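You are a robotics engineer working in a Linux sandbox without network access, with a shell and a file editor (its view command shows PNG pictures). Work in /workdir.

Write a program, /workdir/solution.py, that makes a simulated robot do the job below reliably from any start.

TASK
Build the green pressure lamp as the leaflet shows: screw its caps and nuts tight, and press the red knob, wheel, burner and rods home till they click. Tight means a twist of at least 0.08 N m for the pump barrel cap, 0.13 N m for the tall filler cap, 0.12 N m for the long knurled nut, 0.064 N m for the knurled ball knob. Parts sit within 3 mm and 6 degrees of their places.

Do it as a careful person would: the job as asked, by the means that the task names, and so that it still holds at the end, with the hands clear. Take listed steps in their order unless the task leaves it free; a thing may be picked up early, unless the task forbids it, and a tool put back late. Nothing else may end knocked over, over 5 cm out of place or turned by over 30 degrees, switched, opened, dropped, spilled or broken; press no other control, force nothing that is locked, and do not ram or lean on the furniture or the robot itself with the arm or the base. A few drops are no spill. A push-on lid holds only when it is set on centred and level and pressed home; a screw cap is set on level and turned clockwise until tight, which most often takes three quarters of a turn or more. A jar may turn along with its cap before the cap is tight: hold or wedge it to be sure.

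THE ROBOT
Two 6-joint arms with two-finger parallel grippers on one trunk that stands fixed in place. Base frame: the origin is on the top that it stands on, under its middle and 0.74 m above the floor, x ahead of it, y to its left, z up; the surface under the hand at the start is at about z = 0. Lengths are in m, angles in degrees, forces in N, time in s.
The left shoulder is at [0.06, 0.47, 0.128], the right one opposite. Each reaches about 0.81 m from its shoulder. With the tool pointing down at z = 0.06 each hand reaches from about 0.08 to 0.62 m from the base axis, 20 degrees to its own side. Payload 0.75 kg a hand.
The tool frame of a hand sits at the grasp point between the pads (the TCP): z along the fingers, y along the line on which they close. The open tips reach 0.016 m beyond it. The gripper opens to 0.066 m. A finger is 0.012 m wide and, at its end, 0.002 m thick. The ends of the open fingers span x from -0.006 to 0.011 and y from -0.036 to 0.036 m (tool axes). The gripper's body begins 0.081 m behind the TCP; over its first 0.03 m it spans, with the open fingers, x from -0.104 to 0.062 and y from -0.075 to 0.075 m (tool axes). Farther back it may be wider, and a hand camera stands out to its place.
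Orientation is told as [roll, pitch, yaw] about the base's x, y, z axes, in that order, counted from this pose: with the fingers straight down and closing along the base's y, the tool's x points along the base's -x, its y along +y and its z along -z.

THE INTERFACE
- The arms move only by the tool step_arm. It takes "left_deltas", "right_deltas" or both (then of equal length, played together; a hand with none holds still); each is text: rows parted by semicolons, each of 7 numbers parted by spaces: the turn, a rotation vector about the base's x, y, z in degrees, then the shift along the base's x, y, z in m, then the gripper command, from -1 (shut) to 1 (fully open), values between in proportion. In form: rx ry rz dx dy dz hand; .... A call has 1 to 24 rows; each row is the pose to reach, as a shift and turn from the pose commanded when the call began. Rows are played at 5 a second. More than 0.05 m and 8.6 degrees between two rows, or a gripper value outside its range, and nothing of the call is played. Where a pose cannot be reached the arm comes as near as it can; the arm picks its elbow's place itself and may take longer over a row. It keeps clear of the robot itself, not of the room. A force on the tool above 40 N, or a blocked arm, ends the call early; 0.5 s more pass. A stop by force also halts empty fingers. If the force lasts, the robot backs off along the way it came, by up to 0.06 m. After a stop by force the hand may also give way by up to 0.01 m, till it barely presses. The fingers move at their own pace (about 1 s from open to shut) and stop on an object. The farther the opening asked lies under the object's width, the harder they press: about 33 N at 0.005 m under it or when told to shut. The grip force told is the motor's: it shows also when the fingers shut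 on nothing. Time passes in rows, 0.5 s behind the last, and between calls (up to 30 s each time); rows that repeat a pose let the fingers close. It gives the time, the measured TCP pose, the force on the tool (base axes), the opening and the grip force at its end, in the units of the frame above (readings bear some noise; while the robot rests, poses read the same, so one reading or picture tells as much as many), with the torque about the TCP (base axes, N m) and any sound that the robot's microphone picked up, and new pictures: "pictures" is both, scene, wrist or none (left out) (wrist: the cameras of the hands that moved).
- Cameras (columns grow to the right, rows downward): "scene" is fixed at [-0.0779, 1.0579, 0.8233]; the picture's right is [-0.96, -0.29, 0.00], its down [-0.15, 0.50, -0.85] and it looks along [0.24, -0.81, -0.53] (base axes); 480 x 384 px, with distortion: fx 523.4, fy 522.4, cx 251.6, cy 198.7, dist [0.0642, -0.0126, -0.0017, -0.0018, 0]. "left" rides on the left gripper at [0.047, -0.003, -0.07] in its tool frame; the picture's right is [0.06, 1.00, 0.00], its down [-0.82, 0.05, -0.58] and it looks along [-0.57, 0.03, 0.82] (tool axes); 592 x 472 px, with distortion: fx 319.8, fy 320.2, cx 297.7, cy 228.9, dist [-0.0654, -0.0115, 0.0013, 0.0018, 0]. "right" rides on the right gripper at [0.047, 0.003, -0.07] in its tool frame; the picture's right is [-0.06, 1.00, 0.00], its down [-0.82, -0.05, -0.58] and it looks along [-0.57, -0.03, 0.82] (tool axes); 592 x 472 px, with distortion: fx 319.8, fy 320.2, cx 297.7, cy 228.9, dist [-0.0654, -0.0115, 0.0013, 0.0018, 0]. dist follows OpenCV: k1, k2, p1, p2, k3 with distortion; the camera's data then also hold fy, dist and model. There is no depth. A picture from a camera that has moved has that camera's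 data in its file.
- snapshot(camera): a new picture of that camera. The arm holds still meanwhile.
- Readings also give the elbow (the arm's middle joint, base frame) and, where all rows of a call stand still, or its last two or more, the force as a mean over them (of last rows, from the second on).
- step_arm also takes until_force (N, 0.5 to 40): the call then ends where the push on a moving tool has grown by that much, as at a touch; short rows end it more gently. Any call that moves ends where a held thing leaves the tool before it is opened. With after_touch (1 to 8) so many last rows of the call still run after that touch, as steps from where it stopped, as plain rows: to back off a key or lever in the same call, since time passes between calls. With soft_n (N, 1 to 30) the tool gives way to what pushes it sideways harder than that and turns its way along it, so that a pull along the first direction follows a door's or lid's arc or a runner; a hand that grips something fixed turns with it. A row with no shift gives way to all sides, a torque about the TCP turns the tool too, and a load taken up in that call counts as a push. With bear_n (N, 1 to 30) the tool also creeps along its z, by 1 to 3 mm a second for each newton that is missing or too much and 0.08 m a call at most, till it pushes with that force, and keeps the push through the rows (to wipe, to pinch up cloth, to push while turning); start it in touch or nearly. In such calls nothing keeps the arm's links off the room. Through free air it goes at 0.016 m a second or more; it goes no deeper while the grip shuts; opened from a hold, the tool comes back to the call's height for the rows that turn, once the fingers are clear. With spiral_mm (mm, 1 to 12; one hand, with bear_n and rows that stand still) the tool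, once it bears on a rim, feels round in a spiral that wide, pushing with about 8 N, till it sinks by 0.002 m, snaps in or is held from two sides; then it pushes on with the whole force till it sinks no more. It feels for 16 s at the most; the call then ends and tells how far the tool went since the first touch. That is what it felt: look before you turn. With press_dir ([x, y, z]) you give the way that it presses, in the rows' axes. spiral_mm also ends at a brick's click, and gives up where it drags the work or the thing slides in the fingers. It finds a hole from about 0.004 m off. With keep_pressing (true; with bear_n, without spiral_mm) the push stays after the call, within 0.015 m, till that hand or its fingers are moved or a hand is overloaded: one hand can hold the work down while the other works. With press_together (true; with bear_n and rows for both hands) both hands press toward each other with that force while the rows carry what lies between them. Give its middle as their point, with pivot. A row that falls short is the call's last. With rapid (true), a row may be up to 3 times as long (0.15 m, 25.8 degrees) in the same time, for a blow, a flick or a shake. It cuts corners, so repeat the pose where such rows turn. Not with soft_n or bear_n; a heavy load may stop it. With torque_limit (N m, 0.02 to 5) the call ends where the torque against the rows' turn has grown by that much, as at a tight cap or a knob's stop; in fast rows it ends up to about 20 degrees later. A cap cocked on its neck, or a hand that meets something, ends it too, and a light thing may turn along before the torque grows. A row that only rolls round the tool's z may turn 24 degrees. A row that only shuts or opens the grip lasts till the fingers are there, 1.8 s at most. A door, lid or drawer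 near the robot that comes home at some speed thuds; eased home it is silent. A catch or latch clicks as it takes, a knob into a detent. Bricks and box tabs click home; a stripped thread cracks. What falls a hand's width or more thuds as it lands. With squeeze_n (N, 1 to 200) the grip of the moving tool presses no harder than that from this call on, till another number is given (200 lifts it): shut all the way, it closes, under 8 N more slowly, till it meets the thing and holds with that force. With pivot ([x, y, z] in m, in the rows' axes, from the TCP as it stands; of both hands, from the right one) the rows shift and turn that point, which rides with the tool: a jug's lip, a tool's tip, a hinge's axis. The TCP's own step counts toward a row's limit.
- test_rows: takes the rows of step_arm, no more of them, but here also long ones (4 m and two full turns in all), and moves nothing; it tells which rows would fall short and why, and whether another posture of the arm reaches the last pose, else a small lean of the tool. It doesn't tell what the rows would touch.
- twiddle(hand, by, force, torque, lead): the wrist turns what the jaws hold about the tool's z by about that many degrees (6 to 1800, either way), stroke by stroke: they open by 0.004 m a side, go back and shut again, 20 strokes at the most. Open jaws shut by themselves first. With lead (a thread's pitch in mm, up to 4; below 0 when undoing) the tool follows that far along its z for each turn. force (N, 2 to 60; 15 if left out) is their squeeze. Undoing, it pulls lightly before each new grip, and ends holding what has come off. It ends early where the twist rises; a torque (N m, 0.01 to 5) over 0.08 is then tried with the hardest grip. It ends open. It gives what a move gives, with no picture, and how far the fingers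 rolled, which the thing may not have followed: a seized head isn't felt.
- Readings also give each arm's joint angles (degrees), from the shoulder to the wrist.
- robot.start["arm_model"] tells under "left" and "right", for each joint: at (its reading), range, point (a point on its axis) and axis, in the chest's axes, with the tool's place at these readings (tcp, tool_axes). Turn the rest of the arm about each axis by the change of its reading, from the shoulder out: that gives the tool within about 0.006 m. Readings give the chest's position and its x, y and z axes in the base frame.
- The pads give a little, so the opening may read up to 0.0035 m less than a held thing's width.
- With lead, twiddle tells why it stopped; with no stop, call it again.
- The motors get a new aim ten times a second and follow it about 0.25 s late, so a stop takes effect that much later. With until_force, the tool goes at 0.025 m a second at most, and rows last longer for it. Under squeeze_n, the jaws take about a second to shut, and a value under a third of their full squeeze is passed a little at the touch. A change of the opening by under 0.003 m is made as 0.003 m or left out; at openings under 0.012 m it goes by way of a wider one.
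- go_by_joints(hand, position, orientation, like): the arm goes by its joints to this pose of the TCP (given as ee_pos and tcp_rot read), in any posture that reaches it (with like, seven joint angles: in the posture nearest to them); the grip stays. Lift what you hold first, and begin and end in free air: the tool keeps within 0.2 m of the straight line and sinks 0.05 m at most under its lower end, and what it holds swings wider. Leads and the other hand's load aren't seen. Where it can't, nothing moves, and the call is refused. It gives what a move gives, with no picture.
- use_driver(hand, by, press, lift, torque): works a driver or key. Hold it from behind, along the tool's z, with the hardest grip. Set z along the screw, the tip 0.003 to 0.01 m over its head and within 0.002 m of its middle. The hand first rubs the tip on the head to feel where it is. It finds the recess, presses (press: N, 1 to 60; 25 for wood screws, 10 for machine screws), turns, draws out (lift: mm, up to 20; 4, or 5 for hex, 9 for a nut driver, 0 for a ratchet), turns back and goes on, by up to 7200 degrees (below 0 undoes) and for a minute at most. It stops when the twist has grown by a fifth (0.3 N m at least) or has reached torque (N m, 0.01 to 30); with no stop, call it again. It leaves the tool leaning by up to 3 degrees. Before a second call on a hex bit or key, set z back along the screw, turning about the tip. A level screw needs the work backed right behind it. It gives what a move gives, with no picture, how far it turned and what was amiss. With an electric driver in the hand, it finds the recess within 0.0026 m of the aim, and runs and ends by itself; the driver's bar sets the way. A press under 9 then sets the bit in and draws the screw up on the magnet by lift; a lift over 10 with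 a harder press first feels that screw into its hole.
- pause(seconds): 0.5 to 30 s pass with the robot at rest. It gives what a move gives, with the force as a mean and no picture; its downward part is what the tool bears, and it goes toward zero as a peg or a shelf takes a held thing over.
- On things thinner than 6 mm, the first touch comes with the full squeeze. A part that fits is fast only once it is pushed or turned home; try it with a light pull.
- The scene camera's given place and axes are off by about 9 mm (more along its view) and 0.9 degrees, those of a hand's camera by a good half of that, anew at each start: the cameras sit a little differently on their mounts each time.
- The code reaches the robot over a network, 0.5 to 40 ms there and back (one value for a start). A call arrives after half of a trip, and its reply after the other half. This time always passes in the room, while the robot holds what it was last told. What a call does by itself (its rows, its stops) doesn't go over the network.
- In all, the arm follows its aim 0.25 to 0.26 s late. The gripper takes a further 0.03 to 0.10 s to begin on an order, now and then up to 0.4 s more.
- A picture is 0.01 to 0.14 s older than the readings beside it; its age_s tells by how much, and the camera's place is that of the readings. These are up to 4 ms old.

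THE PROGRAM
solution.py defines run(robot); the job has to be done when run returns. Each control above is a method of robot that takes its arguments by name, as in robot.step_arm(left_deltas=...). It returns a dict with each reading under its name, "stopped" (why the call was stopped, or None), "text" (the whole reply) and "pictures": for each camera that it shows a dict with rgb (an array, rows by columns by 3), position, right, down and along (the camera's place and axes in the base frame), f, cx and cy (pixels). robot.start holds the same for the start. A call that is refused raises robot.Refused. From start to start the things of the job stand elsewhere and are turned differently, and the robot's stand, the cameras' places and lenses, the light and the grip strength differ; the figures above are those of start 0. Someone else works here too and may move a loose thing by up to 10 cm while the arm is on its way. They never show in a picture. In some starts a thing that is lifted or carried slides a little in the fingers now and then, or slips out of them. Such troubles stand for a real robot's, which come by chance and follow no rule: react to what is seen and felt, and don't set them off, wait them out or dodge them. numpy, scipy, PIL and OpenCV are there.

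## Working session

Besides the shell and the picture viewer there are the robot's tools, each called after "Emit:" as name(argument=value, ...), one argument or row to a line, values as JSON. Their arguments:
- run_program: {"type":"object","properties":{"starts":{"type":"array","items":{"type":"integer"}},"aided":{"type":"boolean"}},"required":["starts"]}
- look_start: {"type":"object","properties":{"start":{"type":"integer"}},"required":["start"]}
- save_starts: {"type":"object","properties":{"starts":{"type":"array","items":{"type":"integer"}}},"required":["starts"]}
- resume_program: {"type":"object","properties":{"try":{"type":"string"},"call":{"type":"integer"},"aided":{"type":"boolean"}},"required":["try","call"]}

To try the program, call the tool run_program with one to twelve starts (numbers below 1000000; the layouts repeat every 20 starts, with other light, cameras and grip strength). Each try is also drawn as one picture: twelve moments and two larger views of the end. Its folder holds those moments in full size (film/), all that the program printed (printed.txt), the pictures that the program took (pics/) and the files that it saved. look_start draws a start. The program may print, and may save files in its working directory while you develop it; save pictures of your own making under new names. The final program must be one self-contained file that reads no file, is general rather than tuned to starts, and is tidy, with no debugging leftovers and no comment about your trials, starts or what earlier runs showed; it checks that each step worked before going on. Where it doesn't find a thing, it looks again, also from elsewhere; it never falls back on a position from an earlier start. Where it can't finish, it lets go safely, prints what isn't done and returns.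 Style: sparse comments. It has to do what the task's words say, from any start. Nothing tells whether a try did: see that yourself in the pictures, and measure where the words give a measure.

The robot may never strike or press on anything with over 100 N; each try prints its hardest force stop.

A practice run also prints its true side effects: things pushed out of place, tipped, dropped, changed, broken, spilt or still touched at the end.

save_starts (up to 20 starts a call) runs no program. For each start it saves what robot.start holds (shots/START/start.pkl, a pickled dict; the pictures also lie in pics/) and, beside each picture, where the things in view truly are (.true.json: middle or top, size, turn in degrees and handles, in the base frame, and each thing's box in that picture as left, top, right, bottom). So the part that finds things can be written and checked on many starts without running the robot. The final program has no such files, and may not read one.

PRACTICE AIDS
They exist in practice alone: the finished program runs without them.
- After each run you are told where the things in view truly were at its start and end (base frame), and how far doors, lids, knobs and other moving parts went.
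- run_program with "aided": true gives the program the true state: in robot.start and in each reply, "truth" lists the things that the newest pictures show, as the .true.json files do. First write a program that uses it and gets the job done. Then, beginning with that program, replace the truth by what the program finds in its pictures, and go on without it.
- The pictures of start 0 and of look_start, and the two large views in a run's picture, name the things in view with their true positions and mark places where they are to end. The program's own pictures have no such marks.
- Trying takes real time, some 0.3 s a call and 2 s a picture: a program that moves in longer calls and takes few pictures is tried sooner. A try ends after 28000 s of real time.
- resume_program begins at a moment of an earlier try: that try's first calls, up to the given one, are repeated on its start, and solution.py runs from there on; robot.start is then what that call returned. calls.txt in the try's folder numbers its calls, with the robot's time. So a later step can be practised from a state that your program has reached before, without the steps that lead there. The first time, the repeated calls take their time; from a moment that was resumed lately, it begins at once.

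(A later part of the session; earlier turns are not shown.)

```bash
cd /workdir/dev; cat p2_models.py p4_arm.py
```

```text
# ---------------------------------------------------------------- the kit
# The board's frame: z = 0 on the table, the tank's seat at x = y = 0. A part's frame sits at its foot.

BOARD_TOP = 12.0
BOSSES = [(sx * $bo_d, sy * $bo_d) for sx, sy in ((1, -1), (-1, -1), (1, 1), (-1, 1))]
ROD_RACK = [(4, 385), (-29, 340), (-62, 385), (-95, 340)]
BURNER_RACK, STRAINER_RACK, PEG = (-5, -170), (-10, -375), (-85, -130)


def tube(outer, inner, top, x, y):
    return Lathe(BRASS, [(outer, 56), (outer, top), (inner, top, HOLE), (0, top)], (x, y, 0))


def can(stuff, radius, height, hole=0.0):
    return [Lathe(stuff, [(0, 0), (radius, 0), (radius, height), *[(hole, height, HOLE)] * (hole > 0), (0, height)])]


def bore(stuff, radius, height, x, y):
    return Lathe(stuff, [(radius, height), (radius, 0)], (x, y, 0))


SHAPES = {
    'board': [box(WOOD, $bx, 0, 11.5, BOARD_TOP, $bl, $bw),
              *holder(*BURNER_RACK, $bb_r), *holder(-10, -255, $gb_r), *holder(-10, -315, $pb_r),
              *holder(*STRAINER_RACK, $sb_r), *[shape for at in ROD_RACK for shape in holder(*at, $rb_r)],
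              Lathe(BLOCK, [($peg_r, 12), ($peg_r, $peg_z), (0, $peg_z)], (*PEG, 0)),
              *[box(BLOCK, *$cl_d * heading(a * DEG)[:2], 12, $cl_z, $cl_w, $cl_l, a) for a in (0, $cl_a, -$cl_a)],
              *[box(BLOCK, x, y + side * apart, 12, 22, length, $rail_w) for side in (-1, 1) for x, y, apart, length
                in ((110, 330, $rail_y, $rail_l), (110, 175, $rail_py, $rail_pl), (-55, 262, $rail_by, $rail_bl))]],
    'tank': [Lathe(GREEN, [($tR, 0), ($tR, $tz1), ($tR2, $tz2), ($tR3, $tz3), ($sR, $tz4), ($sR, $sz), (0, $sz)]),
             tube($ct_R, $ct_r, $ct_z, 0, 0), tube($st_R, $st_r, $st_z, -27, 0),
             tube($fn_R, $fn_r, $fn_z, 0, 58), tube($pn_R, $pn_r, $pn_z, 0, -58),
             Lathe(BRASS, [($v_R, 56), ($v_R, $v_z), ($v_r, $v_z, STEEL), ($v_r, $v_z2), (0, $v_z2)], (-58, 0, 0))],
    'plunger': [Lathe(ANY, [(0, 0), ($pg_R, 0), ($pg_R, $pg_c), ($pg_r, $pg_c, STEEL), ($pg_r, $pg_z0, BRASS),
                            ($pg_F, $pg_z0), ($pg_F, $pg_z1), ($pg_r, $pg_z1, STEEL), ($pg_r, $pg_h), (0, $pg_h)])],
    'pump cap': can(BRASS, $pc_R, $pc_h, $pc_r),
    'knob': can(RED, $rk_R, $rk_h),
    'strainer': [Lathe(BRASS, [(0, 0), ($sn_b, 0), ($sn_b, $sn_z), ($sn_R, $sn_z), ($sn_R, $sn_h),
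                               ($sn_r, $sn_h, ANY), (0, $sn_h)])],
    'wheel': can(DARK, $wh_R, $wh_h),
    'filler cap': can(BRASS, $fc_R, $fc_h),
    'collar': [Lathe(ANY, [($co_r, 0), ($co_R, 0), ($co_R, $co_h, STEEL), ($co_r, $co_h, ANY), ($co_r, 0)])],
    'plate': [Lathe(MATT, [($pl_c, 0), ($pl_R, 0), ($pl_R, $pl_t), ($pl_Ro, $pl_t), ($pl_Ro, $pl_h), ($pl_Ri, $pl_h),
                            ($pl_Ri, $pl_t), ($pl_c, $pl_t), ($pl_c, 0)], holes=[(-27, 0, $pl_s)]),
              bore(MATT, $pl_s, $pl_t, -27, 0),
              *[Lathe(MATT, [($bo_R, $pl_t), ($bo_R, $bo_h), ($bo_r, $bo_h, ANY), (0, $bo_h)], (*at, 0))
                for at in BOSSES]],
    'baffle': [Lathe(BRASS, [($bf_Ri, 0), ($bf_R, 0), ($bf_R, $bf_t), ($bf_Ro, $bf_z2), ($bf_Ro, $bf_h),
                             ($bf_Ri, $bf_h), ($bf_Ri, 0)], holes=[(-27, 0, $bf_s)]),
               bore(BRASS, $bf_s, $bf_z3, -27, 0)],
    'generator': [Lathe(BRASS, [(0, 0), ($ge_r, 0), ($ge_r, $ge_z0), ($ge_R, $ge_z0), ($ge_R, $ge_z1), ($ge_r, $ge_z1),
                                ($ge_r, $ge_z2), ($ge_t, $ge_h), (0, $ge_h)])],
    'nut': [Lathe(BRASS, [(0, 0, HOLE), ($nu_b, 0, BRASS), ($nu_R, 0), ($nu_R, $nu_h), ($nu_r, $nu_h, HOLE), (0, $nu_h)])],
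    'burner': [Lathe(BRASS, [(0, 0), ($bu_r0, 0), ($bu_r0, $bu_z0), ($bu_R, $bu_z0), ($bu_R, $bu_z1), ($bu_r, $bu_z1),
                             ($bu_r, $bu_zb + 2)]),
               Lathe(STEEL, [($bu_sr, $bu_zt - 2), ($bu_sr, $bu_h), (0, $bu_h)]),
               box(BRASS, $bu_x, 0, $bu_zb, $bu_zt, $bu_l, $bu_w),
               Lathe(BRASS, [(0, -$bu_ce), ($bu_cr, -$bu_ce), ($bu_cr, $bu_ce), (0, $bu_ce)], (0, 0, $bu_cz), Y),
               Lathe(BRASS, [(0, $bu_sz), ($bu_sR, $bu_sz), ($bu_sR, $bu_zb + 1)], (-27, 0, 0)),
               *[Lathe(WHITE, [(0, $bu_m0), (5, $bu_m1), ($bu_m2, $bu_m3), ($bu_mr, 56), ($bu_m4, 69), ($bu_m5, 75),
                               ($bu_cr, $bu_m6, BRASS), ($bu_cr, $bu_cz)], (0, side * $bu_cy, 0)) for side in (-1, 1)]],
    'rod': [Lathe(STEEL, [(0, 0), ($ro_r, 0), ($ro_r, $ro_zc), ($ro_R, $ro_z0), ($ro_R, $ro_z1), ($ro_r2, $ro_z1),
                          ($ro_r2, $ro_z2), ($ro_t, $ro_h), (0, $ro_h)])],
    'globe': [Lathe(GLASS, [($gl_r, 0), ($gl_R, 0), ($gl_R, $gl_h), ($gl_r, $gl_h), ($gl_r, 0)])],
    'ring': [Lathe(MATT, [($rg_Ri, 0), ($rg_R, 0), ($rg_R, $rg_t), ($rg_Ro, $rg_t), ($rg_Ro, $rg_h), ($rg_Ri, $rg_h),
                           ($rg_Ri, 0)], holes=[(*at, $rg_r) for at in BOSSES]),
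             *[bore(MATT, $rg_r, $rg_t, *at) for at in BOSSES]],
    'hood': [Lathe(GREEN, [(0, 0), ($hd_f, 0), ($hd_f, $hd_z0), ($hd_R, $hd_z0), ($hd_R, $hd_z1), ($hd_r1, $hd_z2), ($hd_r1, $hd_z3),
                           ($hd_r2, $hd_z3), ($hd_r2, $hd_z4), ($hd_r3, $hd_h), ($hd_r, $hd_h, HOLE), (0, $hd_h)])],
    'ball': [Lathe(BRASS, [(0, 0, HOLE), (3, 0, BRASS), ($ba_b, 0), ($ba_b, $ba_z0), ($ba_R0, $ba_z1), ($ba_R, $ba_z2), ($ba_R, $ba_z3),
                           ($ba_r, $ba_z4), (0, $ba_h)])],
}
PARTS = ('plunger', 'pump cap', 'knob', 'strainer', 'wheel', 'filler cap', 'collar', 'plate', 'baffle', 'generator',
         'nut', 'burner', 'rod 1', 'rod 2', 'rod 3', 'rod 4', 'globe', 'ring', 'hood', 'ball')
REVERSIBLE = ('collar', 'globe')
LARGE = ('collar', 'plate', 'baffle', 'burner', 'globe', 'ring', 'hood')
HOMES = {'plate': spot(110, 175, 22), 'ring': spot(110, 330, 22), 'baffle': spot(-55, 262, 22),
         'generator': spot(-10, -255, 16), 'plunger': spot(-10, -315, 12), 'strainer': spot(*STRAINER_RACK, 14),
         'burner': spot(*BURNER_RACK, 15), **{f'rod {k + 1}': spot(*at, 12) for k, at in enumerate(ROD_RACK)}}
ZONES = {'collar': ((-140, 110), (30, 220)), 'globe': ((60, -240), (180, -20)), 'hood': ((60, -400), (180, -280)),
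         'burner': ((-70, -215), (40, -105)),
         **dict.fromkeys(('pump cap', 'knob', 'strainer', 'wheel', 'filler cap', 'nut', 'ball'), ((-235, -410), (120, 20)))}


def finger(side):
    """One finger in the tool's axes, as if shut: its blade, and the shoulder and carriage behind that."""
    blade = [($f_xf, $f_y0, $f_z), ($f_xb, $f_y0, $f_z), ($f_xf, $f_t, $f_z), ($f_xb, $f_t, $f_z),
             ($f_xf2, $f_yb, -40), ($f_xf2, $f_yo, -40), ($f_xb2, $f_yb, -40), ($f_xb2, $f_yo, -40)]
    shoulder = itertools.product((-24, $f_sx), (7, $f_sy), ($f_sz, -82))
    return [Hull(FINGER, np.array(blade) * [1, side, 1]), Hull(FINGER, np.array(list(shoulder)) * [1, side, 1])]


FINGERS = {side: finger(side) for side in (-1, 1)}
HAND = [box(BODY, 0, 0, -112, -72, 50, 152), box(BODY, -64, 0, -150, -80, 82, 50),
        box(BODY, 44, 0, -98, -66, 38, 26), box(BODY, 0, 0, -235, -112, 66, 66)]
FOREARM = [box(BODY, 0, 0, -30, 320, 56, 70)]


# ---------------------------------------------------------------- arms (in axes at the shoulder)

UPPER, KINK, FORE, TOOL = np.hypot(0.0595, 0.3), np.arctan2(0.0595, 0.3), 0.3, 0.1998
LIMITS = np.array([(-74, -45, 28, -140, 20, -166), (74, 66, 168, 140, 121, 166)]) * DEG
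OPEN, HARD = 0.066, 200


def spins(axis, a):
    K = np.cross(np.eye(3), axis)
    return np.eye(3) + np.sin(a)[..., None, None] * K + (1 - np.cos(a))[..., None, None] * (K @ K)


def frames(t, R):
    T = np.zeros(np.broadcast_shapes(t.shape[:-1], R.shape[:-2]) + (4, 4))
    T[..., :3, :3], T[..., :3, 3], T[..., 3, 3] = R, t, 1
    return T


def chain(Q):
    """The tool's poses at the joint angles Q, with the joints' points and axes."""
    R, p, points, axes = np.eye(3), np.zeros(Q.shape[:-1] + (3,)), [], []
    links = [(0, 0, 0), (0.0595, 0, 0.3), (0, 0, FORE), (0, 0, 0), (0, 0, 0), (0, 0, TOOL)]
    for j, (axis, link) in enumerate(zip((Z, Y, Y, Z, Y, Z), links)):
        R = R @ spins(axis, Q[..., j])
        points.append(p)
        axes.append(R @ axis)
        p = p + R @ link
    return frames(p, R), np.stack(points, -2), np.stack(axes, -2)


def jacobian(q):
    T, points, axes = chain(q)
    return T, np.c_[np.cross(axes, T[:3, 3] - points), axes].T


def angles(T):
    """The joint angles for tool poses, elbow up and wrist bent down; NaN out of reach."""
    w = T[..., :3, 3] - TOOL * T[..., :3, 2]
    far, slope = norm(w, axis=-1), np.arctan2(np.hypot(w[..., 0], w[..., 1]), w[..., 2])
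    with np.errstate(invalid='ignore'):
        upper = slope - np.arccos((UPPER ** 2 + far ** 2 - FORE ** 2) / (2 * UPPER * far)) - KINK
        fore = slope + np.arccos((FORE ** 2 + far ** 2 - UPPER ** 2) / (2 * FORE * far))
    waist = np.arctan2(w[..., 1], w[..., 0])
    M = spins(Y, -fore) @ spins(Z, -waist) @ T[..., :3, :3]
    return np.stack([waist, upper, fore - upper, np.arctan2(M[..., 1, 2], M[..., 0, 2]),
                     np.arccos(M[..., 2, 2].clip(-1, 1)), np.arctan2(M[..., 2, 1], -M[..., 2, 0])], -1)


def loads(Q):
    """The lever of the hand's weight about each joint."""
    T, points, axes = chain(Q)
    return -np.cross(axes, (T[..., :3, 3] - 0.11 * T[..., :3, 2])[..., None, :] - points)[..., 2]


def read_pose(position, rpy):
    return frame(position, Rotation.from_euler('xyz', rpy, degrees=True).as_matrix() @ np.diag([-1.0, 1, -1]))


class Arm:
    """One arm: its readings, what has been learnt of their errors, and its commands."""

    BASE, ZERO, SAG, MOUNT, DRIFT = (slice(k, k + 6) for k in range(0, 30, 6))
    WANDER = spread(0.35, 0.1)
    UNKNOWN = block_diag(spread([6, 3, 2], 0.4), np.diag([0.1, 0.8, 0.8, 3, 3, 3.5]) ** 2 * DEG ** 2,
                         np.diag([0.01, 0.6, 1.2, 2, 2, 0.01]) ** 2 * DEG ** 2, spread([6, 6, 9], 0.6), WANDER)

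    def __init__(self, world, side, start):
        self.world, self.side, self.slot = world, side, None
        self.shoulder = np.array(start['arm_model'][side]['point'][1]) + np.round(start['chest position'], 3)
        self.signs = np.array([-1, 1, 1, -1, 1, -1]) if side == 'left' else np.ones(6)
        self.errors, self.wood = np.zeros(30), (4.78, 0.235, -0.415)
        self.q = self.other = None
        self.hand, self.held, self.sure = 1.0, None, False
        self.slack = np.zeros(6)
        self.friction = np.array([(0, 0, 0.14, 0), (0, -2.7, 0.3, 1.8), (-0.35, 0, 0.5, 0),
                                  (0, -3, 0.13, 0), (-0.1, 0, 0.22, 0), (0, 0, 0.2, 0)]) * DEG
        self.doubt = np.array([np.diag([0.1, 0.3, 0.08, 0.3]), np.diag([0.3, 1, 0.3, 0.7]), np.diag([0.4, 0.5, 0.2, 0.3]),
                               *[np.diag([0.1, 1, 0.08, 0.3])] * 3]) ** 2 * DEG ** 2
        self.fingers = [Thing('finger', FINGERS[k], parent=self) for k in (-1, 1)]
        self.body, self.forearm = Thing('hand', HAND, parent=self), Thing('forearm', FOREARM)
        self.read(start)
        self.command = chain(self.q + self.lag(self.q)[0])[0]
        camera = start['pictures'][side]
        self.mount = inv(read_pose(start[side + '_ee_pos'], start[side + '_tcp_rot'])) @ frame(
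            camera['position'], np.array([camera['right'], camera['down'], camera['along']]).T)
        self.mount[:3, :3] = rot(rotvec(self.mount[:3, :3]))

    def read(self, reply):
        q = np.array(reply[self.side + '_joint angles'])[[0, 1, 3, 4, 5, 6]] * self.signs * DEG
        self.reading = shifted(read_pose(reply[self.side + '_ee_pos'], reply[self.side + '_tcp_rot']), -self.shoulder)
        T, J = jacobian(q)
        weight = np.r_[np.full(3, 1 / (0.07 * MM)), np.full(3, 1 / (0.04 * DEG))]
        J, e = J * weight[:, None], gap(self.reading, T) * weight
        q = q + np.linalg.solve(J.T @ J + np.eye(6) / (0.04 * DEG) ** 2, J.T @ e)
        self.travel = 0 if self.q is None else norm(q - self.q)
        self.q, self.opening = q, reply[self.side + '_opening']
        self.force, self.moment = (np.array(reply[self.side + key]) for key in ('_force', '_moment'))
        for thing, k in zip(self.fingers, (-1, 1)):
            thing.local = frame(k * Y * self.opening / 2)
        self.correct(self.errors, 0)

    def state(self):
        return self.errors

    def correct(self, state, d):
        self.errors = e = state + d
        self.base = nudge(frame(self.shoulder), e[self.BASE])
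        self.load = loads(self.q)
        T, self.J = jacobian(self.q + e[self.ZERO] + e[self.SAG] * self.load)
        self.T = nudge(self.base @ T, e[self.DRIFT])

    def sway(self, n):
        A, L = np.zeros((6, n)), lever(self.T[:3, 3])
        J = L @ np.kron(np.eye(2), self.base[:3, :3]) @ self.J
        A[:, self.slot] = np.c_[lever(self.base[:3, 3]), J, J * self.load, np.zeros((6, 6)), L]
        return A

    def camera(self):
        return self.T @ nudge(self.mount, self.errors[self.MOUNT])

    def camera_sway(self, n):
        A = self.sway(n)
        A[:, self.slot][:, self.MOUNT] = carry(self.T) @ lever(self.mount[:3, 3])
        return A

    def posed(self, Q):
        """The tool's true poses and the joints' points at the readings Q."""
        T, points, _ = chain(Q + self.errors[self.ZERO] + self.errors[self.SAG] * loads(Q))
        return self.base @ T, apply(self.base, points)

    def bulk(self, q, opening):
        """The fingers, hand and forearm at a posture, as things that hide others."""
        T, joints = self.posed(q)
        fingers = [thing.at(T @ frame(k * Y * opening / 2)) for thing, k in zip(self.fingers, (-1, 1))]
        return [*fingers, self.body.at(T), self.forearm.at(frame(joints[2], swing(Z, unit(joints[3] - joints[2]))))]

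    def solve(self, T):
        """The readings at which the tool truly has the poses T."""
        drift = self.errors[self.DRIFT]
        Q = angles(inv(self.base) @ frames(T[..., :3, 3] - drift[:3], rot(-drift[3:]) @ T[..., :3, :3]))
        Q = Q - self.errors[self.ZERO]
        return Q - self.errors[self.SAG] * loads(Q - self.errors[self.SAG] * loads(Q))

    def lag(self, Q):
        """How far the joints hang behind their command, and how far friction holds them either way."""
        g = loads(Q)
        a, b, c, d = self.friction.T
        return a + b * g, np.maximum(c + d * np.abs(g), 0.05 * DEG)

    def learn(self, ways):
        lead = np.nan_to_num(angles(self.command) - self.q)
        for j in np.flatnonzero(ways):
            h = np.array([1, self.load[j], ways[j], ways[j] * abs(self.load[j])])
            gain = self.doubt[j] @ h / (h @ self.doubt[j] @ h + (0.25 * DEG) ** 2)
            self.friction[j] += gain * np.clip(lead[j] - h @ self.friction[j], -0.7 * DEG, 0.7 * DEG)
            self.doubt[j] -= np.outer(gain, h @ self.doubt[j])

    def send(self, poses, **options):
        """Commands the poses, one a row or more. Returns whether the arm was let through."""
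        poses = self.split(poses)
        for k in range(0, len(poses), 24):
            steps = [gap(T, self.command) for T in poses[k:k + 24]]
            rows = ['%.3f %.3f %.3f %.5f %.5f %.5f %.4f' % (*d[3:] / DEG, *d[:3], self.hand) for d in steps]
            reply = self.world.call('step_arm', **{self.side + '_deltas': '; '.join(rows)}, **options)
            self.command = poses[k:k + 24][-1]
            if reply['stopped'] or 'out of reach' in reply['text']:
                self.command, self.sure, self.slack = self.reading, False, np.zeros(6)
                return False
        return True

    def grip(self, opening, **options):
        self.hand = 2 * np.clip(opening / OPEN, 0, 1) - 1
        self.send([self.command], **options)

    def follow(self, Q, stride=30 * MM, learn=False, pace=6.5 * DEG, **options):
        """Follows a joint path that begins where the arm is, leading each joint by its lag."""
        T = chain(Q)[0]
        turn = np.arccos(np.clip((np.einsum('nij,nij->n', T[1:, :3, :3], T[:-1, :3, :3]) - 1) / 2, -1, 1))
        cost = np.maximum(norm(np.diff(T[:, :3, 3], axis=0), axis=1) / stride, turn / pace)
        cost = np.r_[0, np.cumsum(np.maximum(cost, np.abs(np.diff(Q, axis=0)).max(1) / (9 * DEG)))]
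        n = max(1, int(np.ceil(cost[-1])))
        marks = np.linspace(0, cost[-1], n + 1)
        if n > 2:
            marks = np.r_[0, marks[1] / 3, marks[1:-1], marks[-1] - marks[1] / 3, marks[-1]]
        Q = np.array([np.interp(marks, cost, column) for column in Q.T]).T
        middle, play = self.lag(Q)
        slack, stuck, run, aims = self.slack.copy(), Q[0].copy(), np.zeros(6), []
        bias = np.nan_to_num(angles(self.command) - self.q - middle[0] - slack * play[0])
        for k in range(1, len(Q)):
            moved = np.abs(Q[k] - stuck) > 0.04 * DEG
            way = np.where(moved, np.sign(Q[k] - stuck), slack)
            run = np.where(way == slack, run, 0) + (Q[k] - stuck) * moved
            slack, stuck = way, np.where(moved, Q[k], stuck)
            aims.append(Q[k] + middle[k] + slack * play[k] + bias * np.exp(-(norm(Q[k] - Q[0]) / 0.25) ** 2))
        if not self.send(chain(np.array(aims))[0], **options):
            return False
        self.slack = slack
        if learn and self.sure and norm(Q[-1] - Q[0]) > 0.25:
            self.learn(np.where(np.abs(run) > 1.5 * DEG, slack, 0))
        return True

    def split(self, poses):
        """Puts in rows wherever a step would be too long."""
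        out, last = [], self.command
        for T in poses:
            d = gap(T, last)
            rolls = norm(d[:3]) + norm(np.cross(d[3:], last[:3, 2])) < 1e-6
            n = int(max(norm(d[:3]) / 0.049, norm(d[3:]) / ((23 if rolls else 8.5) * DEG))) + 1
            out += [nudge(last, d * (k + 1) / n) for k in range(n)]
            last = T
        return out

    def anchor(self):
        """Makes the commanded pose known, by giving one outright."""
        q = self.q + self.lag(self.q)[0]
        T = shifted(chain(q)[0], self.shoulder)
        rpy = Rotation.from_matrix(T[:3, :3] @ np.diag([-1.0, 1, -1])).as_euler('xyz', degrees=True)
        try:
            self.world.call('go_by_joints', hand=self.side, position=T[:3, 3].tolist(), orientation=rpy.tolist(),
                            like=np.insert(q * self.signs / DEG, 2, 0).tolist())
        except self.world.robot.Refused:
            return
        self.command, self.slack, self.sure = chain(q)[0], np.zeros(6), True
```

```bash
cd /workdir; for s in 56 58 59 60 61 64 66 69; do echo "== $s"; grep -n -i "pop\b\|POPTEST\|PAUSE\|crack\|thud" runs/016_start$s/out.txt | cut -c1-200 | head -12; done; R=016 /tmp/seg 58 ball | grep -v "^     turn" | cut -c1-220 | head -80
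```

```text
== 56
4161:1894/1833    >> step_arm None head pan, tilt: [-4.8, 56.3]|heard: thud
4713:2178/2124    >> step_arm None head pan, tilt: [-4.8, 56.3]|heard: pop
5656:2621/2568 RESULT ball True 920s (-0.2 0.8 260.7|0.0 0.9 -75.8) ['heard: thud', 'heard: pop']
5658:2621/2568 POPTEST [('leather-cupped plunger', [0.291, -0.087, 0.073], -128.0, 0), ('fuel strainer', [0.317, 0.027, 0.088], 174.0, 0), ('perforated collar', [0.304, -0.03, 0.099], -28.0, 0), ('bur
5710:2647/2594    >> pause None head pan, tilt: [-4.8, 56.3]
5711:2647/2594 PAUSE sq 8 twist 0.030 []
5751:2667/2611    >> pause None head pan, tilt: [-4.8, 56.3]
5752:2667/2611 PAUSE sq 12 twist 0.082 []
5791:2686/2627    >> pause None head pan, tilt: [-4.8, 56.3]
5792:2686/2627 PAUSE sq 17 twist 0.141 []
5834:2706/2645    >> pause None head pan, tilt: [-4.8, 56.3]
5835:2706/2645 PAUSE sq 24 twist 0.159 []
== 58
3187:2226/2122    >> step_arm None heard: pop
3560:2491/2352 RESULT ball True 667s (-0.3 1.2 260.7|-1.3 1.1 -91.2) ['heard: pop']
== 59
3247:2205/2056    >> step_arm None heard: pop
3457:2337/2180 RESULT ball True 574s (-0.6 1.2 260.6|0.1 -0.1 -14.6) ['heard: pop']
== 60
4102:2908/2780 POPTEST [('leather-cupped plunger', [0.279, -0.081, 0.073], 152.0, 0), ('fuel strainer', [0.333, 0.022, 0.088], 101.0, 0), ('perforated collar', [0.307, -0.029, 0.099], 79.0, 0), ('burn
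4130:2935/2808 PAUSE sq 8 twist 0.042 []
4155:2955/2826 PAUSE sq 12 twist 0.170 []
4182:2975/2843 PAUSE sq 17 twist 0.023 []
4207:2995/2861 PAUSE sq 24 twist 0.186 []
4234:3015/2878 PAUSE sq 200 twist 0.215 []
== 61
2970:2060/1968    >> step_arm None heard: pop
4338:3008/2743 RESULT ball True 1064s (-0.9 0.2 260.7|-0.4 1.1 -15.4) ['heard: pop']
4340:3008/2743 POPTEST [('leather-cupped plunger', [0.338, -0.086, 0.073], 53.0, 0), ('fuel strainer', [0.383, 0.02, 0.088], 13.0, 0), ('perforated collar', [0.361, -0.034, 0.099], -36.0, 0), ('burner
4371:3039/2777 PAUSE sq 8 twist 0.040 []
4396:3059/2796 PAUSE sq 12 twist 0.087 []
4419:3079/2814 PAUSE sq 17 twist 0.102 []
4444:3099/2831 PAUSE sq 24 twist 0.026 []
4469:3119/2848 PAUSE sq 200 twist 0.093 []
== 64
3615:2558/2526 POPTEST [('leather-cupped plunger', [0.345, -0.138, 0.073], -131.0, 0), ('fuel strainer', [0.365, -0.024, 0.088], 72.0, 0), ('perforated collar', [0.355, -0.08, 0.099], -166.0, 0), ('bu
3641:2584/2551 PAUSE sq 8 twist 0.070 []
3666:2601/2567 PAUSE sq 12 twist 0.056 []
3691:2621/2585 PAUSE sq 17 twist 0.166 []
3716:2641/2602 PAUSE sq 24 twist 0.160 []
3739:2660/2618 PAUSE sq 200 twist 0.324 []
== 66
== 69
3089:2168/2162    >> step_arm stopped in row 5 (right hand): the torque grew by the amount asked; the commanded pose is now the measured one heard: pop|stopped in row 5 (right hand): the torque grew b
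3905:2755/2732 RESULT ball True 849s (0.8 0.1 260.7|-2.2 -0.6 -93.0) ['heard: pop']
3907:2755/2732 POPTEST [('leather-cupped plunger', [0.305, -0.082, 0.073], -166.0, 0), ('fuel strainer', [0.318, 0.032, 0.088], 164.0, 0), ('perforated collar', [0.312, -0.025, 0.099], -20.0, 0), ('bu
3933:2780/2764 PAUSE sq 8 twist 0.016 []
3954:2800/2781 PAUSE sq 12 twist 0.081 []
3975:2820/2799 PAUSE sq 17 twist 0.199 []
4000:2840/2816 PAUSE sq 24 twist 0.129 []
4025:2859/2831 PAUSE sq 200 twist 0.165 []
1732/1689   fit r1732 22 0.71 [79] cam 0.5 
1732/1689   inspect ball [0.69 0.63] [ 98. 126.] [0.4  0.37] best 0.69 lead 0.03 (-183.7 -151.4 0.3|-1.3 -5.0 0.0)
1732/1689   inspect ball [0.69 0.62] [ 98. 126.] [0.4  0.36] best 0.69 lead 0.04 (-183.7 -151.4 0.3|-1.3 -5.0 0.0)
1734/1695   fit r1734 22 0.56 [678] cam 0.3 
1734/1695   inspect ball [0.65 0.61] [197. 246.] [0.36 0.33] best 0.65 lead 0.03 (-185.0 -150.6 0.2|2.5 0.6 0.0)
1734/1695   inspect ball [0.65 0.61] [191. 246.] [0.35 0.33] best 0.65 lead 0.02 (-184.3 -151.9 0.3|-3.8 -2.8 0.0)
1736/1700   fit r1736 22 0.64 [310] cam 0.4 
1736/1700   inspect ball [0.57 0.52] [287. 368.] [0.27 0.23] best 0.57 lead 0.05 (-184.9 -150.8 -0.1|0.8 0.2 0.0)
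1736/1700   inspect ball [0.57 0.52] [287. 368.] [0.28 0.23] best 0.57 lead 0.04 (-184.9 -150.7 -0.0|1.1 0.1 -0.0)
1739/1714   fit r1739 22 0.66 [70] cam 0.5 
1739/1714   inspect ball [0.58 0.52] [387. 487.] [0.29 0.22] best 0.58 lead 0.07 (-184.5 -151.1 0.3|0.0 -1.9 -0.0)
1739/1714   plan ball right to tank (0.0 0.0 265.6|0.0 0.0 0.0) cost 2.4 = 1.0 + 1.4 lean 30 turn 165>75 [61. 10. 68. -0. 73. -9.] total 2.4
1739/1714   watch 59 best 2.55 own 0.25 far 0.15 slope 14
1743/1722   fit r1743 22 0.65 [76] cam 0.1 
1743/1722   fit r1743 ['ball'] 0.64 [108] cam 0.0 
1745/1722   fit r1745 22 0.62 [85] cam 0.4 
1745/1722   fit r1745 ['ball'] 0.60 [122] cam 0.0 
1745/1722      creep [-0.12  0.13 -5.4  -0.09  0.35  0.11] [ 0.15  0.96  0.    0.   -0.57  0.  ] [ 1.  1.  1. -1. -1.  1.] [1.1 0.9 4.1]
1746/1724      creep [-0.22  0.17 -0.55  0.36  0.59  0.04] [ 0.07  0.08  0.    0.   -0.08  0.  ] [ 1.  1.  1. -1. -1.  1.] [0.6 0.6 3.3]
1747/1724      creep [ 0.14  0.38 -4.16  0.36  0.71  0.06] [-0.25  0.89  0.    0.6  -0.29 -0.92] [ 1.  1.  1. -1. -1.  1.] [1.  1.4 3.7]
1748/1725      creep [ 1.04 -0.38 -2.5   0.16  0.31 -0.11] [-0.46  0.56  0.    0.45  0.   -0.73] [-1.  1.  1.  1. -1. -1.] [0.5 1.8 4. ]
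1749/1726      creep [ 0.87 -0.21 -2.5   0.11 -0.22 -0.26] [ 0.    0.15  0.3   0.   -0.79  0.  ] [-1.  1.  1.  1. -1. -1.] [ 0.2 -0.6  2.7]
1750/1727      creep [-0.57  0.1  -1.22  0.42 -0.23  0.08] [ 0.    0.    0.34  0.4  -0.51 -0.55] [-1.  1.  1.  1. -1. -1.] [-0.2 -0.6  3.9]
1751/1727      creep [-0.57 -0.71  0.    0.06 -0.09  0.36] [ 0.    0.    0.14  0.05  0.   -0.38] [-1.  1.  1.  1. -1. -1.] [1.1 1.6 2.2]
1752/1728      creep [-0.84 -0.64  0.   -0.09 -0.15  0.26] [ 0.    0.    0.16  0.15  0.   -0.31] [-1.  1.  1.  1. -1. -1.] [0.8 1.4 1.5]
1753/1729    at grasp (0.8 0.7 1.9|0.1 -0.4 -0.3)
1754/1730    gripped opening 23.4 [3.  1.  6.4]
1757/1732   fit l1756 21 0.64 [516] cam 0.2 
1757/1732   fit r1757 21 0.00 [4] cam 0.0 
1757/1732   fit r1757 20 0.00 [] cam 0.0 
1757/1732   fit r1757 21 0.00 [4] cam 0.0 
1757/1732   fit r1757 21 0.00 [4] cam 0.0 
1757/1732   fit r1757 21 0.00 [4] cam 0.0 
1757/1732   fit r1757 21 0.00 [4] cam 0.0 
1757/1732   fit r1757 21 0.00 [4] cam 0.0 
1757/1732   fit r1757 21 0.00 [4] cam 0.0 
1757/1732   fit l1756 ['finger', 'finger'] 0.56 [35] cam 0.1 
1757/1732   fit l1756r1757 ['ball'] 0.59 [4, 102] cam 0.0 ball 0.5
1757/1732   fit l1756r1757 ['ball'] 0.58 [4, 106] cam 0.0 ball 0.8
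1757/1732   fit l1756r1757 ['ball'] 0.59 [4, 102] cam 0.0 ball 0.5
1757/1732    observe ball True (-183.5 -152.7 36.8|-0.6 -0.8 -0.5) local (7.5 -0.0 18.3|170.0 -21.9 -42.6)
1760/1738   fit l1759 21 0.64 [515] cam 0.1 
1760/1738   fit r1760 21 0.70 [437] cam 0.2 
1760/1738   fit l1759 ['finger', 'finger'] 0.58 [122] cam 0.1 
1760/1738   fit l1759r1760 ['ball'] 0.61 [57, 91] cam 0.0 
1760/1738    observe ball True (-6.0 -1.1 298.6|-1.2 -1.2 -100.2) local (7.8 -0.1 18.2|169.8 -21.8 -44.6)
1761/1739      creep [ 0.91 -0.9  -1.44  0.07 -0.38 -0.  ] [-0.13 -0.16  0.5   0.   -0.34 -0.25] [-1. -1.  1.  1. -1. -1.] [ 5.3 10.3  6.1]
1762/1740      creep [ 0.34  0.12 -1.   -0.12 -0.33  0.05] [-0.02  0.    0.19  0.   -0.2  -0.21] [-1. -1.  1.  1. -1. -1.] [5.5 9.7 6.1]
1765/1740   fit l1764 21 0.65 [515] cam 0.0 
1765/1740   fit r1765 21 0.69 [410] cam 0.2 
1765/1740   fit l1764 ['finger', 'finger'] 0.56 [126] cam 0.1 
1765/1740   fit l1764r1765 ['ball'] 0.60 [58, 90] cam 0.0 
1765/1740   fit l1764r1765 ['ball'] 0.60 [58, 90] cam 0.0 
1765/1740   fit l1764r1765 ['ball'] 0.58 [58, 90] cam 0.0 
1765/1740    observe ball True (-5.7 0.8 292.4|-0.1 0.2 -100.2) local (7.8 -0.1 18.2|169.8 -21.7 -44.7)
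1766/1741      creep [-0.96  0.36 -3.39  0.08  0.34 -0.  ] [ 0.12  0.    0.57  0.   -0.3   0.  ] [ 1. -1.  1. -1. -1. -1.] [5.3 9.4 5.2]
1767/1742      creep [ 0.12  0.08 -1.63  0.3   0.43 -0.31] [ 0.    0.    0.29 -0.02 -0.22  0.43] [ 1. -1.  1. -1. -1. -1.] [4.2 7.6 4.2]
1770/1743   fit l1769 21 0.66 [504] cam 0.0 
1770/1743   fit r1770 21 0.68 [382] cam 0.2 
1770/1743   fit l1769 ['finger', 'finger'] 0.56 [129] cam 0.0 
1770/1743   fit l1769r1770 ['ball'] 0.59 [54, 89] cam 0.0 
1770/1743   fit l1769r1770 ['ball'] 0.59 [54, 89] cam 0.0 
1770/1743   fit l1769r1770 ['ball'] 0.58 [54, 89] cam 0.0 
1770/1743    observe ball True (-6.3 0.6 284.7|-0.4 -0.3 -100.1) local (7.8 -0.1 18.1|169.8 -21.7 -44.7)
1770/1743      creep [ 0.62  0.42  0.    0.42  0.07 -0.  ] [ 0.    0.    0.05 -0.08 -0.23  0.  ] [ 1. -1.  1. -1. -1.  1.] [6.  9.7 5.8]
1771/1744      creep [ 1.02  0.38 -0.01  0.31 -0.    0.01] [ 0.    0.    0.07 -0.18 -0.29  0.  ] [ 1. -1.  1. -1. -1.  1.] [ 2.1  2.9 -0.4]
1772/1744      creep [-0.08  1.04 -0.39  0.31  0.17  0.34] [ 0.07  0.    0.14  0.   -0.35  0.  ] [ 1. -1.  1. -1. -1.  1.] [4.  6.1 2.8]
1773/1745      creep [-0.85  0.45 -1.    0.08  0.36  0.49] [ 0.11  0.    0.17  0.   -0.1   0.  ] [ 1. -1.  1. -1. -1.  1.] [3.6 7.  3.9]
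1774/1746    gate 0 (-5.2 1.1 286.0|0.2 -0.2 -100.7) off [0.47 0.05 3.22]
1774/1746      creep [-0.47 -0.05 -7.64 -0.03  0.37 -0.  ] [ 0.05  0.    1.29  0.   -0.76  0.  ] [ 1. -1.  1. -1. -1.  1.] [2.7 3.4 2.4]
1775/1747      creep [-0.3  -0.2  -4.72  0.06  0.47 -0.24] [ 0.02  0.    0.79  0.   -0.43  0.34] [ 1. -1.  1. -1. -1.  1.] [4.6 7.  8.4]
1776/1748      creep [ 0.06  0.41 -4.27 -0.18  0.52 -0.2 ] [ 0.02  0.    0.78  0.   -0.63  0.3 ] [ 1. -1.  1. -1. -1.  1.] [2.4 4.8 5.3]
1777/1749    down (-5.8 0.5 282.4|1.0 0.3 -101.0) short 4.5 [ 3.6  6.3 11.9]
1781/1750   fit l1780 21 0.64 [518] cam 0.0 
1781/1750   fit r1781 21 0.69 [384] cam 0.3 
1781/1750   fit l1780 ['finger', 'finger'] 0.56 [127] cam 0.1 
1781/1750   fit l1780r1781 ['ball'] 0.59 [54, 91] cam 0.0 
1781/1750   fit l1780r1781 ['ball'] 0.59 [54, 91] cam 0.0 
1781/1750   fit l1780r1781 ['ball'] 0.58 [54, 91] cam 0.0 
1781/1750    observe ball True (-6.7 -0.3 285.9|0.4 0.4 -100.9) local (7.8 -0.1 18.4|169.4 -21.7 -45.1)
```

```bash
cd /workdir; for s in 58 59 61; do echo "== $s"; R=016 /tmp/seg $s ball | grep "stroke\|heard\|TROUBLE\|hold\|RESULT" | grep -v "^.*turn False" | cut -c1-170 | head -34; done
```

```text
== 58
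1797/1762   hold left cost 11.5 lean 36 turn 195 angle 30 [-61.87  15.84  61.87  -4.61  68.53 -14.5 ]
1797/1762   hold right cost 8.5 lean 20 turn 210 angle 60 [ 61.15  17.46  55.12  -1.81  87.99 -34.16]
1815/1776    stroke False borne 0.01 (-0.2 0.3 265.4|0.5 2.1 -91.1) tank (-6.5 0.3 12.3|-0.0 0.1 -10.0)
1826/1786    stroke False borne 0.02 (-0.3 0.4 265.2|0.6 2.0 -91.1) tank (-6.4 0.4 12.3|-0.0 0.1 -9.8)
1836/1795    stroke False borne 0.02 (-0.7 0.5 265.1|0.8 1.8 -91.2) tank (-5.9 0.1 12.3|-0.0 0.1 -9.4)
1847/1804    stroke False borne 0.02 (-0.9 0.4 265.0|0.9 1.9 -91.1) tank (-5.9 0.1 12.3|-0.0 0.1 -9.3)
1858/1813    stroke False borne 0.01 (-0.8 0.4 264.8|0.9 1.7 -91.1) tank (-5.9 0.2 12.3|-0.0 0.1 -9.6)
1869/1822    stroke False borne 0.03 (-0.7 0.5 264.7|1.0 1.7 -91.1) tank (-6.1 0.2 12.3|-0.0 0.1 -9.7)
1884/1834    stroke False borne 0.06 (-0.5 0.6 264.7|1.0 1.3 -91.2) tank (-6.5 -0.3 12.3|-0.0 0.1 -10.0)
1899/1846    stroke False borne 0.08 (-0.8 1.2 264.5|0.9 0.8 -91.2) tank (-6.1 -1.7 12.3|-0.0 0.1 -8.9)
1915/1860    stroke False borne 0.01 (-1.0 1.2 264.3|0.7 1.1 -91.2) tank (-6.1 -1.9 12.3|-0.0 0.1 -8.8)
1923/1867    stroke False borne 0.03 (-1.0 1.2 264.2|0.8 1.0 -91.2) tank (-6.1 -1.9 12.3|-0.0 0.1 -8.6)
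1934/1876    stroke False borne 0.03 (-0.9 1.2 264.1|1.0 1.3 -91.2) tank (-6.1 -1.5 12.3|-0.0 0.1 -8.8)
1945/1885    stroke False borne 0.03 (-0.7 1.2 264.0|0.9 1.4 -91.1) tank (-6.3 -1.0 12.3|-0.0 0.1 -9.0)
1956/1895    stroke False borne 0.03 (-0.8 1.2 263.8|0.8 1.2 -91.1) tank (-6.0 -1.3 12.3|-0.0 0.1 -9.2)
1967/1904    stroke False borne 0.03 (-1.0 1.2 263.7|0.9 1.2 -91.1) tank (-5.8 -1.7 12.3|-0.0 0.1 -8.8)
1982/1916    stroke False borne 0.07 (-1.1 1.2 263.6|0.8 0.8 -91.1) tank (-5.8 -1.9 12.3|-0.0 0.1 -8.5)
2002/1932    stroke False borne 0.09 (-1.0 1.2 263.4|0.9 0.6 -91.1) tank (-5.6 -2.2 12.3|-0.0 0.1 -8.8)
2022/1947    stroke False borne 0.08 (-0.6 1.2 263.4|0.7 0.6 -91.2) tank (-6.1 -1.7 12.3|-0.0 0.1 -9.5)
2042/1963    stroke False borne 0.11 (-0.8 1.2 263.2|0.6 0.6 -91.1) tank (-5.7 -2.2 12.3|-0.0 0.1 -9.2)
2065/1981    stroke False borne 0.15 (0.5 -0.0 263.0|0.8 0.8 -91.2) tank (-6.7 -0.5 12.3|-0.0 0.1 -9.0)
2081/1994    stroke False borne 0.02 (0.4 -0.1 263.0|0.6 1.3 -91.1) tank (-6.7 -0.2 12.3|-0.0 0.1 -9.3)
2096/2006    stroke True borne 0.10 (0.3 -0.0 262.8|0.4 1.6 -91.1) tank (-6.8 -0.4 12.3|-0.0 0.1 -9.4)
2099/2008 TROUBLE the ball is not tight 
2101/2010   hold left cost 12.4 lean 32 turn 195 angle 30 [-61.85  19.58  55.08  -4.61  75.87 -14.52]
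2101/2010   hold right cost 9.5 lean 20 turn 210 angle 60 [ 60.99  17.11  56.18  -1.48  87.13 -34.28]
2120/2031    stroke False borne 0.00 (0.2 0.0 262.7|0.3 1.7 -91.1) tank (-6.4 -0.0 12.3|-0.0 0.1 -9.5)
2129/2039    stroke False borne 0.02 (0.1 -0.1 262.6|0.0 1.5 -91.1) tank (-6.3 -0.0 12.3|-0.0 0.1 -10.5)
2140/2049    stroke False borne 0.02 (0.1 -0.1 262.5|-0.1 1.2 -91.1) tank (-6.3 -0.1 12.3|-0.0 0.1 -10.7)
2151/2058    stroke False borne 0.02 (-0.2 0.0 262.3|0.1 0.9 -91.0) tank (-6.0 -0.3 12.3|-0.0 0.1 -10.2)
2162/2067    stroke False borne 0.03 (-0.7 0.8 262.3|0.1 0.4 -91.1) tank (-5.9 -1.3 12.3|-0.0 0.1 -9.4)
2173/2077    stroke False borne 0.01 (-0.8 1.2 262.1|0.2 0.4 -91.1) tank (-6.0 -1.4 12.3|-0.0 0.1 -9.3)
2188/2089    stroke False borne 0.15 (-0.2 1.0 262.1|0.3 0.3 -91.1) tank (-6.8 -0.8 12.3|-0.0 0.1 -9.4)
2204/2102    stroke False borne 0.02 (-0.1 1.0 262.0|0.2 0.5 -91.1) tank (-7.0 -0.7 12.3|-0.0 0.1 -9.5)
== 59
1748/1655   hold left cost 11.6 lean 36 turn 195 angle 30 [-63.02  16.09  61.47  -1.41  67.1  -15.55]
1748/1655   hold right cost 8.4 lean 20 turn 210 angle 60 [ 58.91  17.2   55.5    3.1   86.89 -32.63]
1769/1678    stroke False borne 0.03 (-0.3 0.5 265.5|2.0 0.5 -14.5) tank (-0.8 3.2 12.1|0.0 0.1 -4.6)
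1780/1687    stroke False borne 0.03 (-0.2 0.5 265.4|1.8 0.4 -14.5) tank (-0.9 3.2 12.1|0.0 0.1 -4.6)
1791/1696    stroke False borne 0.03 (-0.4 1.2 265.2|1.6 0.1 -14.5) tank (-0.8 1.3 12.1|0.0 0.1 -4.9)
1802/1706    stroke False borne 0.03 (-0.3 1.2 265.1|1.3 -0.0 -14.6) tank (-1.0 1.3 12.1|0.0 0.1 -5.0)
1813/1715    stroke False borne 0.02 (-0.3 1.2 265.0|1.2 -0.1 -14.6) tank (-0.9 1.2 12.1|0.0 0.1 -5.2)
1828/1727    stroke False borne 0.07 (-0.2 1.2 264.8|1.0 -0.1 -14.5) tank (-1.0 1.0 12.1|0.0 0.1 -4.7)
1839/1737    stroke False borne 0.02 (-0.3 1.2 264.6|1.0 -0.2 -14.5) tank (-0.8 1.1 12.1|0.0 0.1 -4.8)
1849/1746    stroke False borne 0.01 (-0.2 1.2 264.5|0.9 -0.1 -14.5) tank (-1.1 1.2 12.1|0.0 0.1 -5.0)
1860/1755    stroke False borne 0.03 (-0.1 1.2 264.3|1.0 -0.1 -14.5) tank (-1.2 1.4 12.1|0.0 0.1 -5.1)
1875/1767    stroke False borne 0.07 (-0.1 1.2 264.1|1.0 -0.3 -14.5) tank (-1.2 0.9 12.1|0.0 0.1 -4.5)
1894/1783    stroke False borne 0.07 (-0.2 1.2 264.1|1.0 -0.4 -14.5) tank (-1.1 0.9 12.1|0.0 0.1 -4.5)
1909/1796    stroke False borne 0.07 (-0.2 1.2 263.9|0.9 -0.5 -14.5) tank (-1.1 0.9 12.1|0.0 0.1 -4.6)
1920/1805    stroke False borne 0.03 (-0.3 1.2 263.8|0.8 -0.3 -14.5) tank (-1.0 0.8 12.1|0.0 0.1 -4.7)
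1935/1819    stroke False borne 0.06 (-0.3 1.2 263.6|0.8 -0.4 -14.5) tank (-1.4 0.6 12.1|0.0 0.1 -4.4)
1946/1828    stroke False borne 0.01 (-0.3 1.2 263.5|1.0 -0.6 -14.5) tank (-1.4 0.6 12.1|0.0 0.1 -4.4)
1961/1840    stroke False borne 0.08 (-0.2 1.2 263.5|1.0 -0.5 -14.5) tank (-1.5 0.7 12.1|0.0 0.1 -4.6)
1977/1853    stroke False borne 0.03 (-0.2 1.2 263.4|1.0 -0.5 -14.5) tank (-1.7 0.5 12.1|0.0 0.1 -4.6)
1992/1866    stroke False borne 0.11 (-0.0 1.2 263.1|1.2 -0.3 -14.5) tank (-2.2 0.5 12.1|0.0 0.1 -4.6)
2008/1880    stroke False borne 0.01 (0.3 1.2 263.2|1.1 -0.4 -14.5) tank (-3.1 0.5 12.1|0.0 0.1 -5.4)
2019/1890    stroke False borne 0.03 (0.6 1.2 262.9|1.3 -0.2 -14.5) tank (-3.5 0.2 12.1|0.0 0.1 -5.8)
2034/1902    stroke False borne 0.09 (0.7 1.2 262.8|1.2 -0.2 -14.5) tank (-3.6 0.0 12.1|0.0 0.1 -5.3)
2053/1918    stroke False borne 0.05 (0.8 1.2 262.5|1.2 -0.2 -14.4) tank (-3.8 -0.1 12.1|0.0 0.1 -5.5)
2068/1930    stroke False borne 0.09 (0.7 1.2 262.3|1.1 -0.4 -14.4) tank (-3.9 -0.1 12.1|0.0 0.1 -5.0)
2088/1946    stroke False borne 0.10 (0.6 1.2 262.2|1.0 -0.3 -14.5) tank (-4.0 -0.2 12.1|0.0 0.1 -5.3)
2104/1959    stroke False borne 0.00 (0.7 1.2 262.1|1.0 -0.3 -14.5) tank (-4.1 -0.3 12.1|0.0 0.1 -5.3)
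2119/1971    stroke True borne 0.17 (0.3 1.2 262.0|1.0 -0.2 -14.4) tank (-4.0 -0.8 12.1|0.0 0.1 -4.8)
2122/1973 TROUBLE the ball is not tight 
2124/1975   hold left cost 13.0 lean 32 turn 195 angle 30 [-63.5   18.71  57.14  -1.02  71.75 -15.74]
2124/1975   hold right cost 9.5 lean 20 turn 210 angle 60 [ 59.68  16.28  57.51   1.69  86.05 -32.02]
2145/1999    stroke False borne 0.00 (0.1 1.2 261.8|1.2 0.0 -14.3) tank (-4.3 -0.7 12.1|0.0 0.1 -5.0)
2160/2012    stroke False borne 0.06 (0.1 1.2 261.6|1.2 0.1 -14.3) tank (-4.4 -0.5 12.1|0.0 0.1 -5.5)
2171/2022    stroke False borne 0.01 (0.1 1.2 261.5|1.2 0.2 -14.3) tank (-4.1 -0.6 12.1|0.0 0.1 -5.3)
== 61
1803/1735   hold left cost 12.6 lean 40 turn 195 angle 30 [-61.03  21.03  56.74   4.08  62.53 -18.34]
1803/1735   hold right cost 9.6 lean 24 turn 210 angle 60 [ 54.25  18.7   54.42   2.88  82.24 -30.9 ]
1824/1758    stroke False borne 0.01 (0.3 0.3 265.8|1.0 0.5 -15.3) tank (0.2 -4.2 12.3|-0.0 0.1 -22.2)
1835/1768    stroke False borne 0.01 (0.4 0.4 265.6|1.0 0.2 -15.3) tank (0.2 -4.2 12.3|-0.0 0.1 -22.1)
1846/1778    stroke False borne 0.00 (0.3 0.3 265.6|1.0 0.1 -15.3) tank (0.1 -4.3 12.3|-0.0 0.1 -22.4)
1857/1788    stroke False borne 0.00 (0.4 0.4 265.4|0.8 0.0 -15.3) tank (0.2 -4.3 12.3|-0.0 0.1 -22.3)
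1868/1797    stroke False borne 0.01 (0.3 0.3 265.3|0.9 0.0 -15.3) tank (0.2 -4.3 12.3|-0.0 0.1 -22.3)
1879/1807    stroke False borne 0.02 (0.1 0.5 265.0|1.1 0.1 -15.3) tank (0.7 -4.4 12.3|-0.0 0.1 -21.9)
1890/1816    stroke False borne 0.03 (-0.0 0.5 265.0|1.1 0.2 -15.3) tank (0.6 -4.6 12.3|-0.0 0.1 -21.5)
1901/1826    stroke False borne 0.00 (0.0 0.5 264.9|1.2 -0.1 -15.3) tank (0.7 -4.4 12.3|-0.0 0.1 -21.4)
1912/1836    stroke False borne 0.01 (-0.0 0.5 264.7|1.3 -0.1 -15.3) tank (0.5 -3.6 12.3|-0.0 0.1 -20.9)
1923/1846    stroke False borne 0.01 (-0.4 0.9 264.5|1.4 0.0 -15.3) tank (0.9 -4.4 12.3|-0.0 0.1 -20.4)
1934/1856    stroke False borne 0.03 (-0.5 1.0 264.4|1.5 -0.0 -15.3) tank (1.0 -4.7 12.3|-0.0 0.1 -20.4)
1945/1866    stroke False borne 0.03 (-0.5 0.5 264.3|1.5 -0.0 -15.3) tank (1.1 -4.0 12.3|-0.0 0.1 -20.0)
1956/1876    stroke False borne 0.01 (-0.6 0.3 264.1|1.5 0.1 -15.3) tank (1.2 -3.8 12.3|-0.0 0.1 -18.8)
1967/1885    stroke False borne 0.00 (-0.6 0.3 264.0|1.6 0.3 -15.3) tank (1.1 -3.9 12.3|-0.0 0.1 -18.6)
1978/1895    stroke False borne 0.01 (-0.6 0.3 263.9|1.7 0.2 -15.3) tank (1.0 -3.9 12.3|-0.0 0.1 -18.8)
1989/1905    stroke False borne 0.02 (-0.5 0.3 263.7|1.6 0.1 -15.4) tank (0.9 -4.0 12.3|-0.0 0.1 -19.0)
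2003/1916    stroke True borne 0.20 (0.6 1.2 263.6|1.6 0.0 -15.3) tank (-0.3 -4.4 12.3|-0.0 0.1 -18.3)
2006/1919 TROUBLE the ball is not tight 
2008/1921   hold left cost 13.8 lean 40 turn 195 angle 30 [-61.17  20.34  58.59   4.7   60.7  -18.5 ]
2008/1921   hold right cost 10.5 lean 24 turn 210 angle 60 [ 54.61  18.38  55.47   1.97  81.15 -30.54]
2028/1938    stroke False borne 0.02 (0.9 1.2 263.5|1.5 -0.1 -15.4) tank (-0.7 -4.2 12.3|-0.0 0.1 -18.2)
2039/1948    stroke False borne 0.00 (0.9 1.2 263.4|1.4 -0.2 -15.4) tank (-0.6 -4.5 12.3|-0.0 0.1 -18.3)
2050/1957    stroke False borne 0.01 (0.9 1.2 263.3|1.2 -0.3 -15.4) tank (-0.5 -4.5 12.3|-0.0 0.1 -18.5)
2060/1968    >> step_arm None heard: pop
2062/1968    stroke True borne 0.18 (1.1 0.7 264.1|1.3 -0.2 -15.4) tank (0.0 -3.7 12.3|-0.0 0.1 -19.1)
2065/1971 TROUBLE the ball is not tight 
2067/1972   hold left cost 12.9 lean 40 turn 195 angle 30 [-60.95  20.26  58.65   4.13  60.56 -18.28]
2067/1972   hold right cost 11.1 lean 32 turn 195 angle 30 [ 54.56  11.92  67.48   1.97  68.05 -15.55]
2085/1988    stroke False borne 0.02 (0.5 -0.0 264.4|0.4 0.4 -15.4) tank (-0.0 -3.9 12.3|-0.0 0.1 -18.9)
2096/1996    stroke False borne 0.01 (-0.1 0.1 264.3|-0.1 0.8 -15.2) tank (0.2 -4.4 12.3|-0.0 0.1 -18.7)
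2107/2006    stroke False borne 0.02 (0.1 0.1 264.9|-0.3 0.6 -15.2) tank (-0.2 -3.6 12.3|-0.0 0.1 -18.2)
2118/2015    stroke False borne 0.01 (0.0 -0.2 264.2|-0.3 0.7 -15.2) tank (0.6 -3.7 12.3|-0.0 0.1 -18.6)
```

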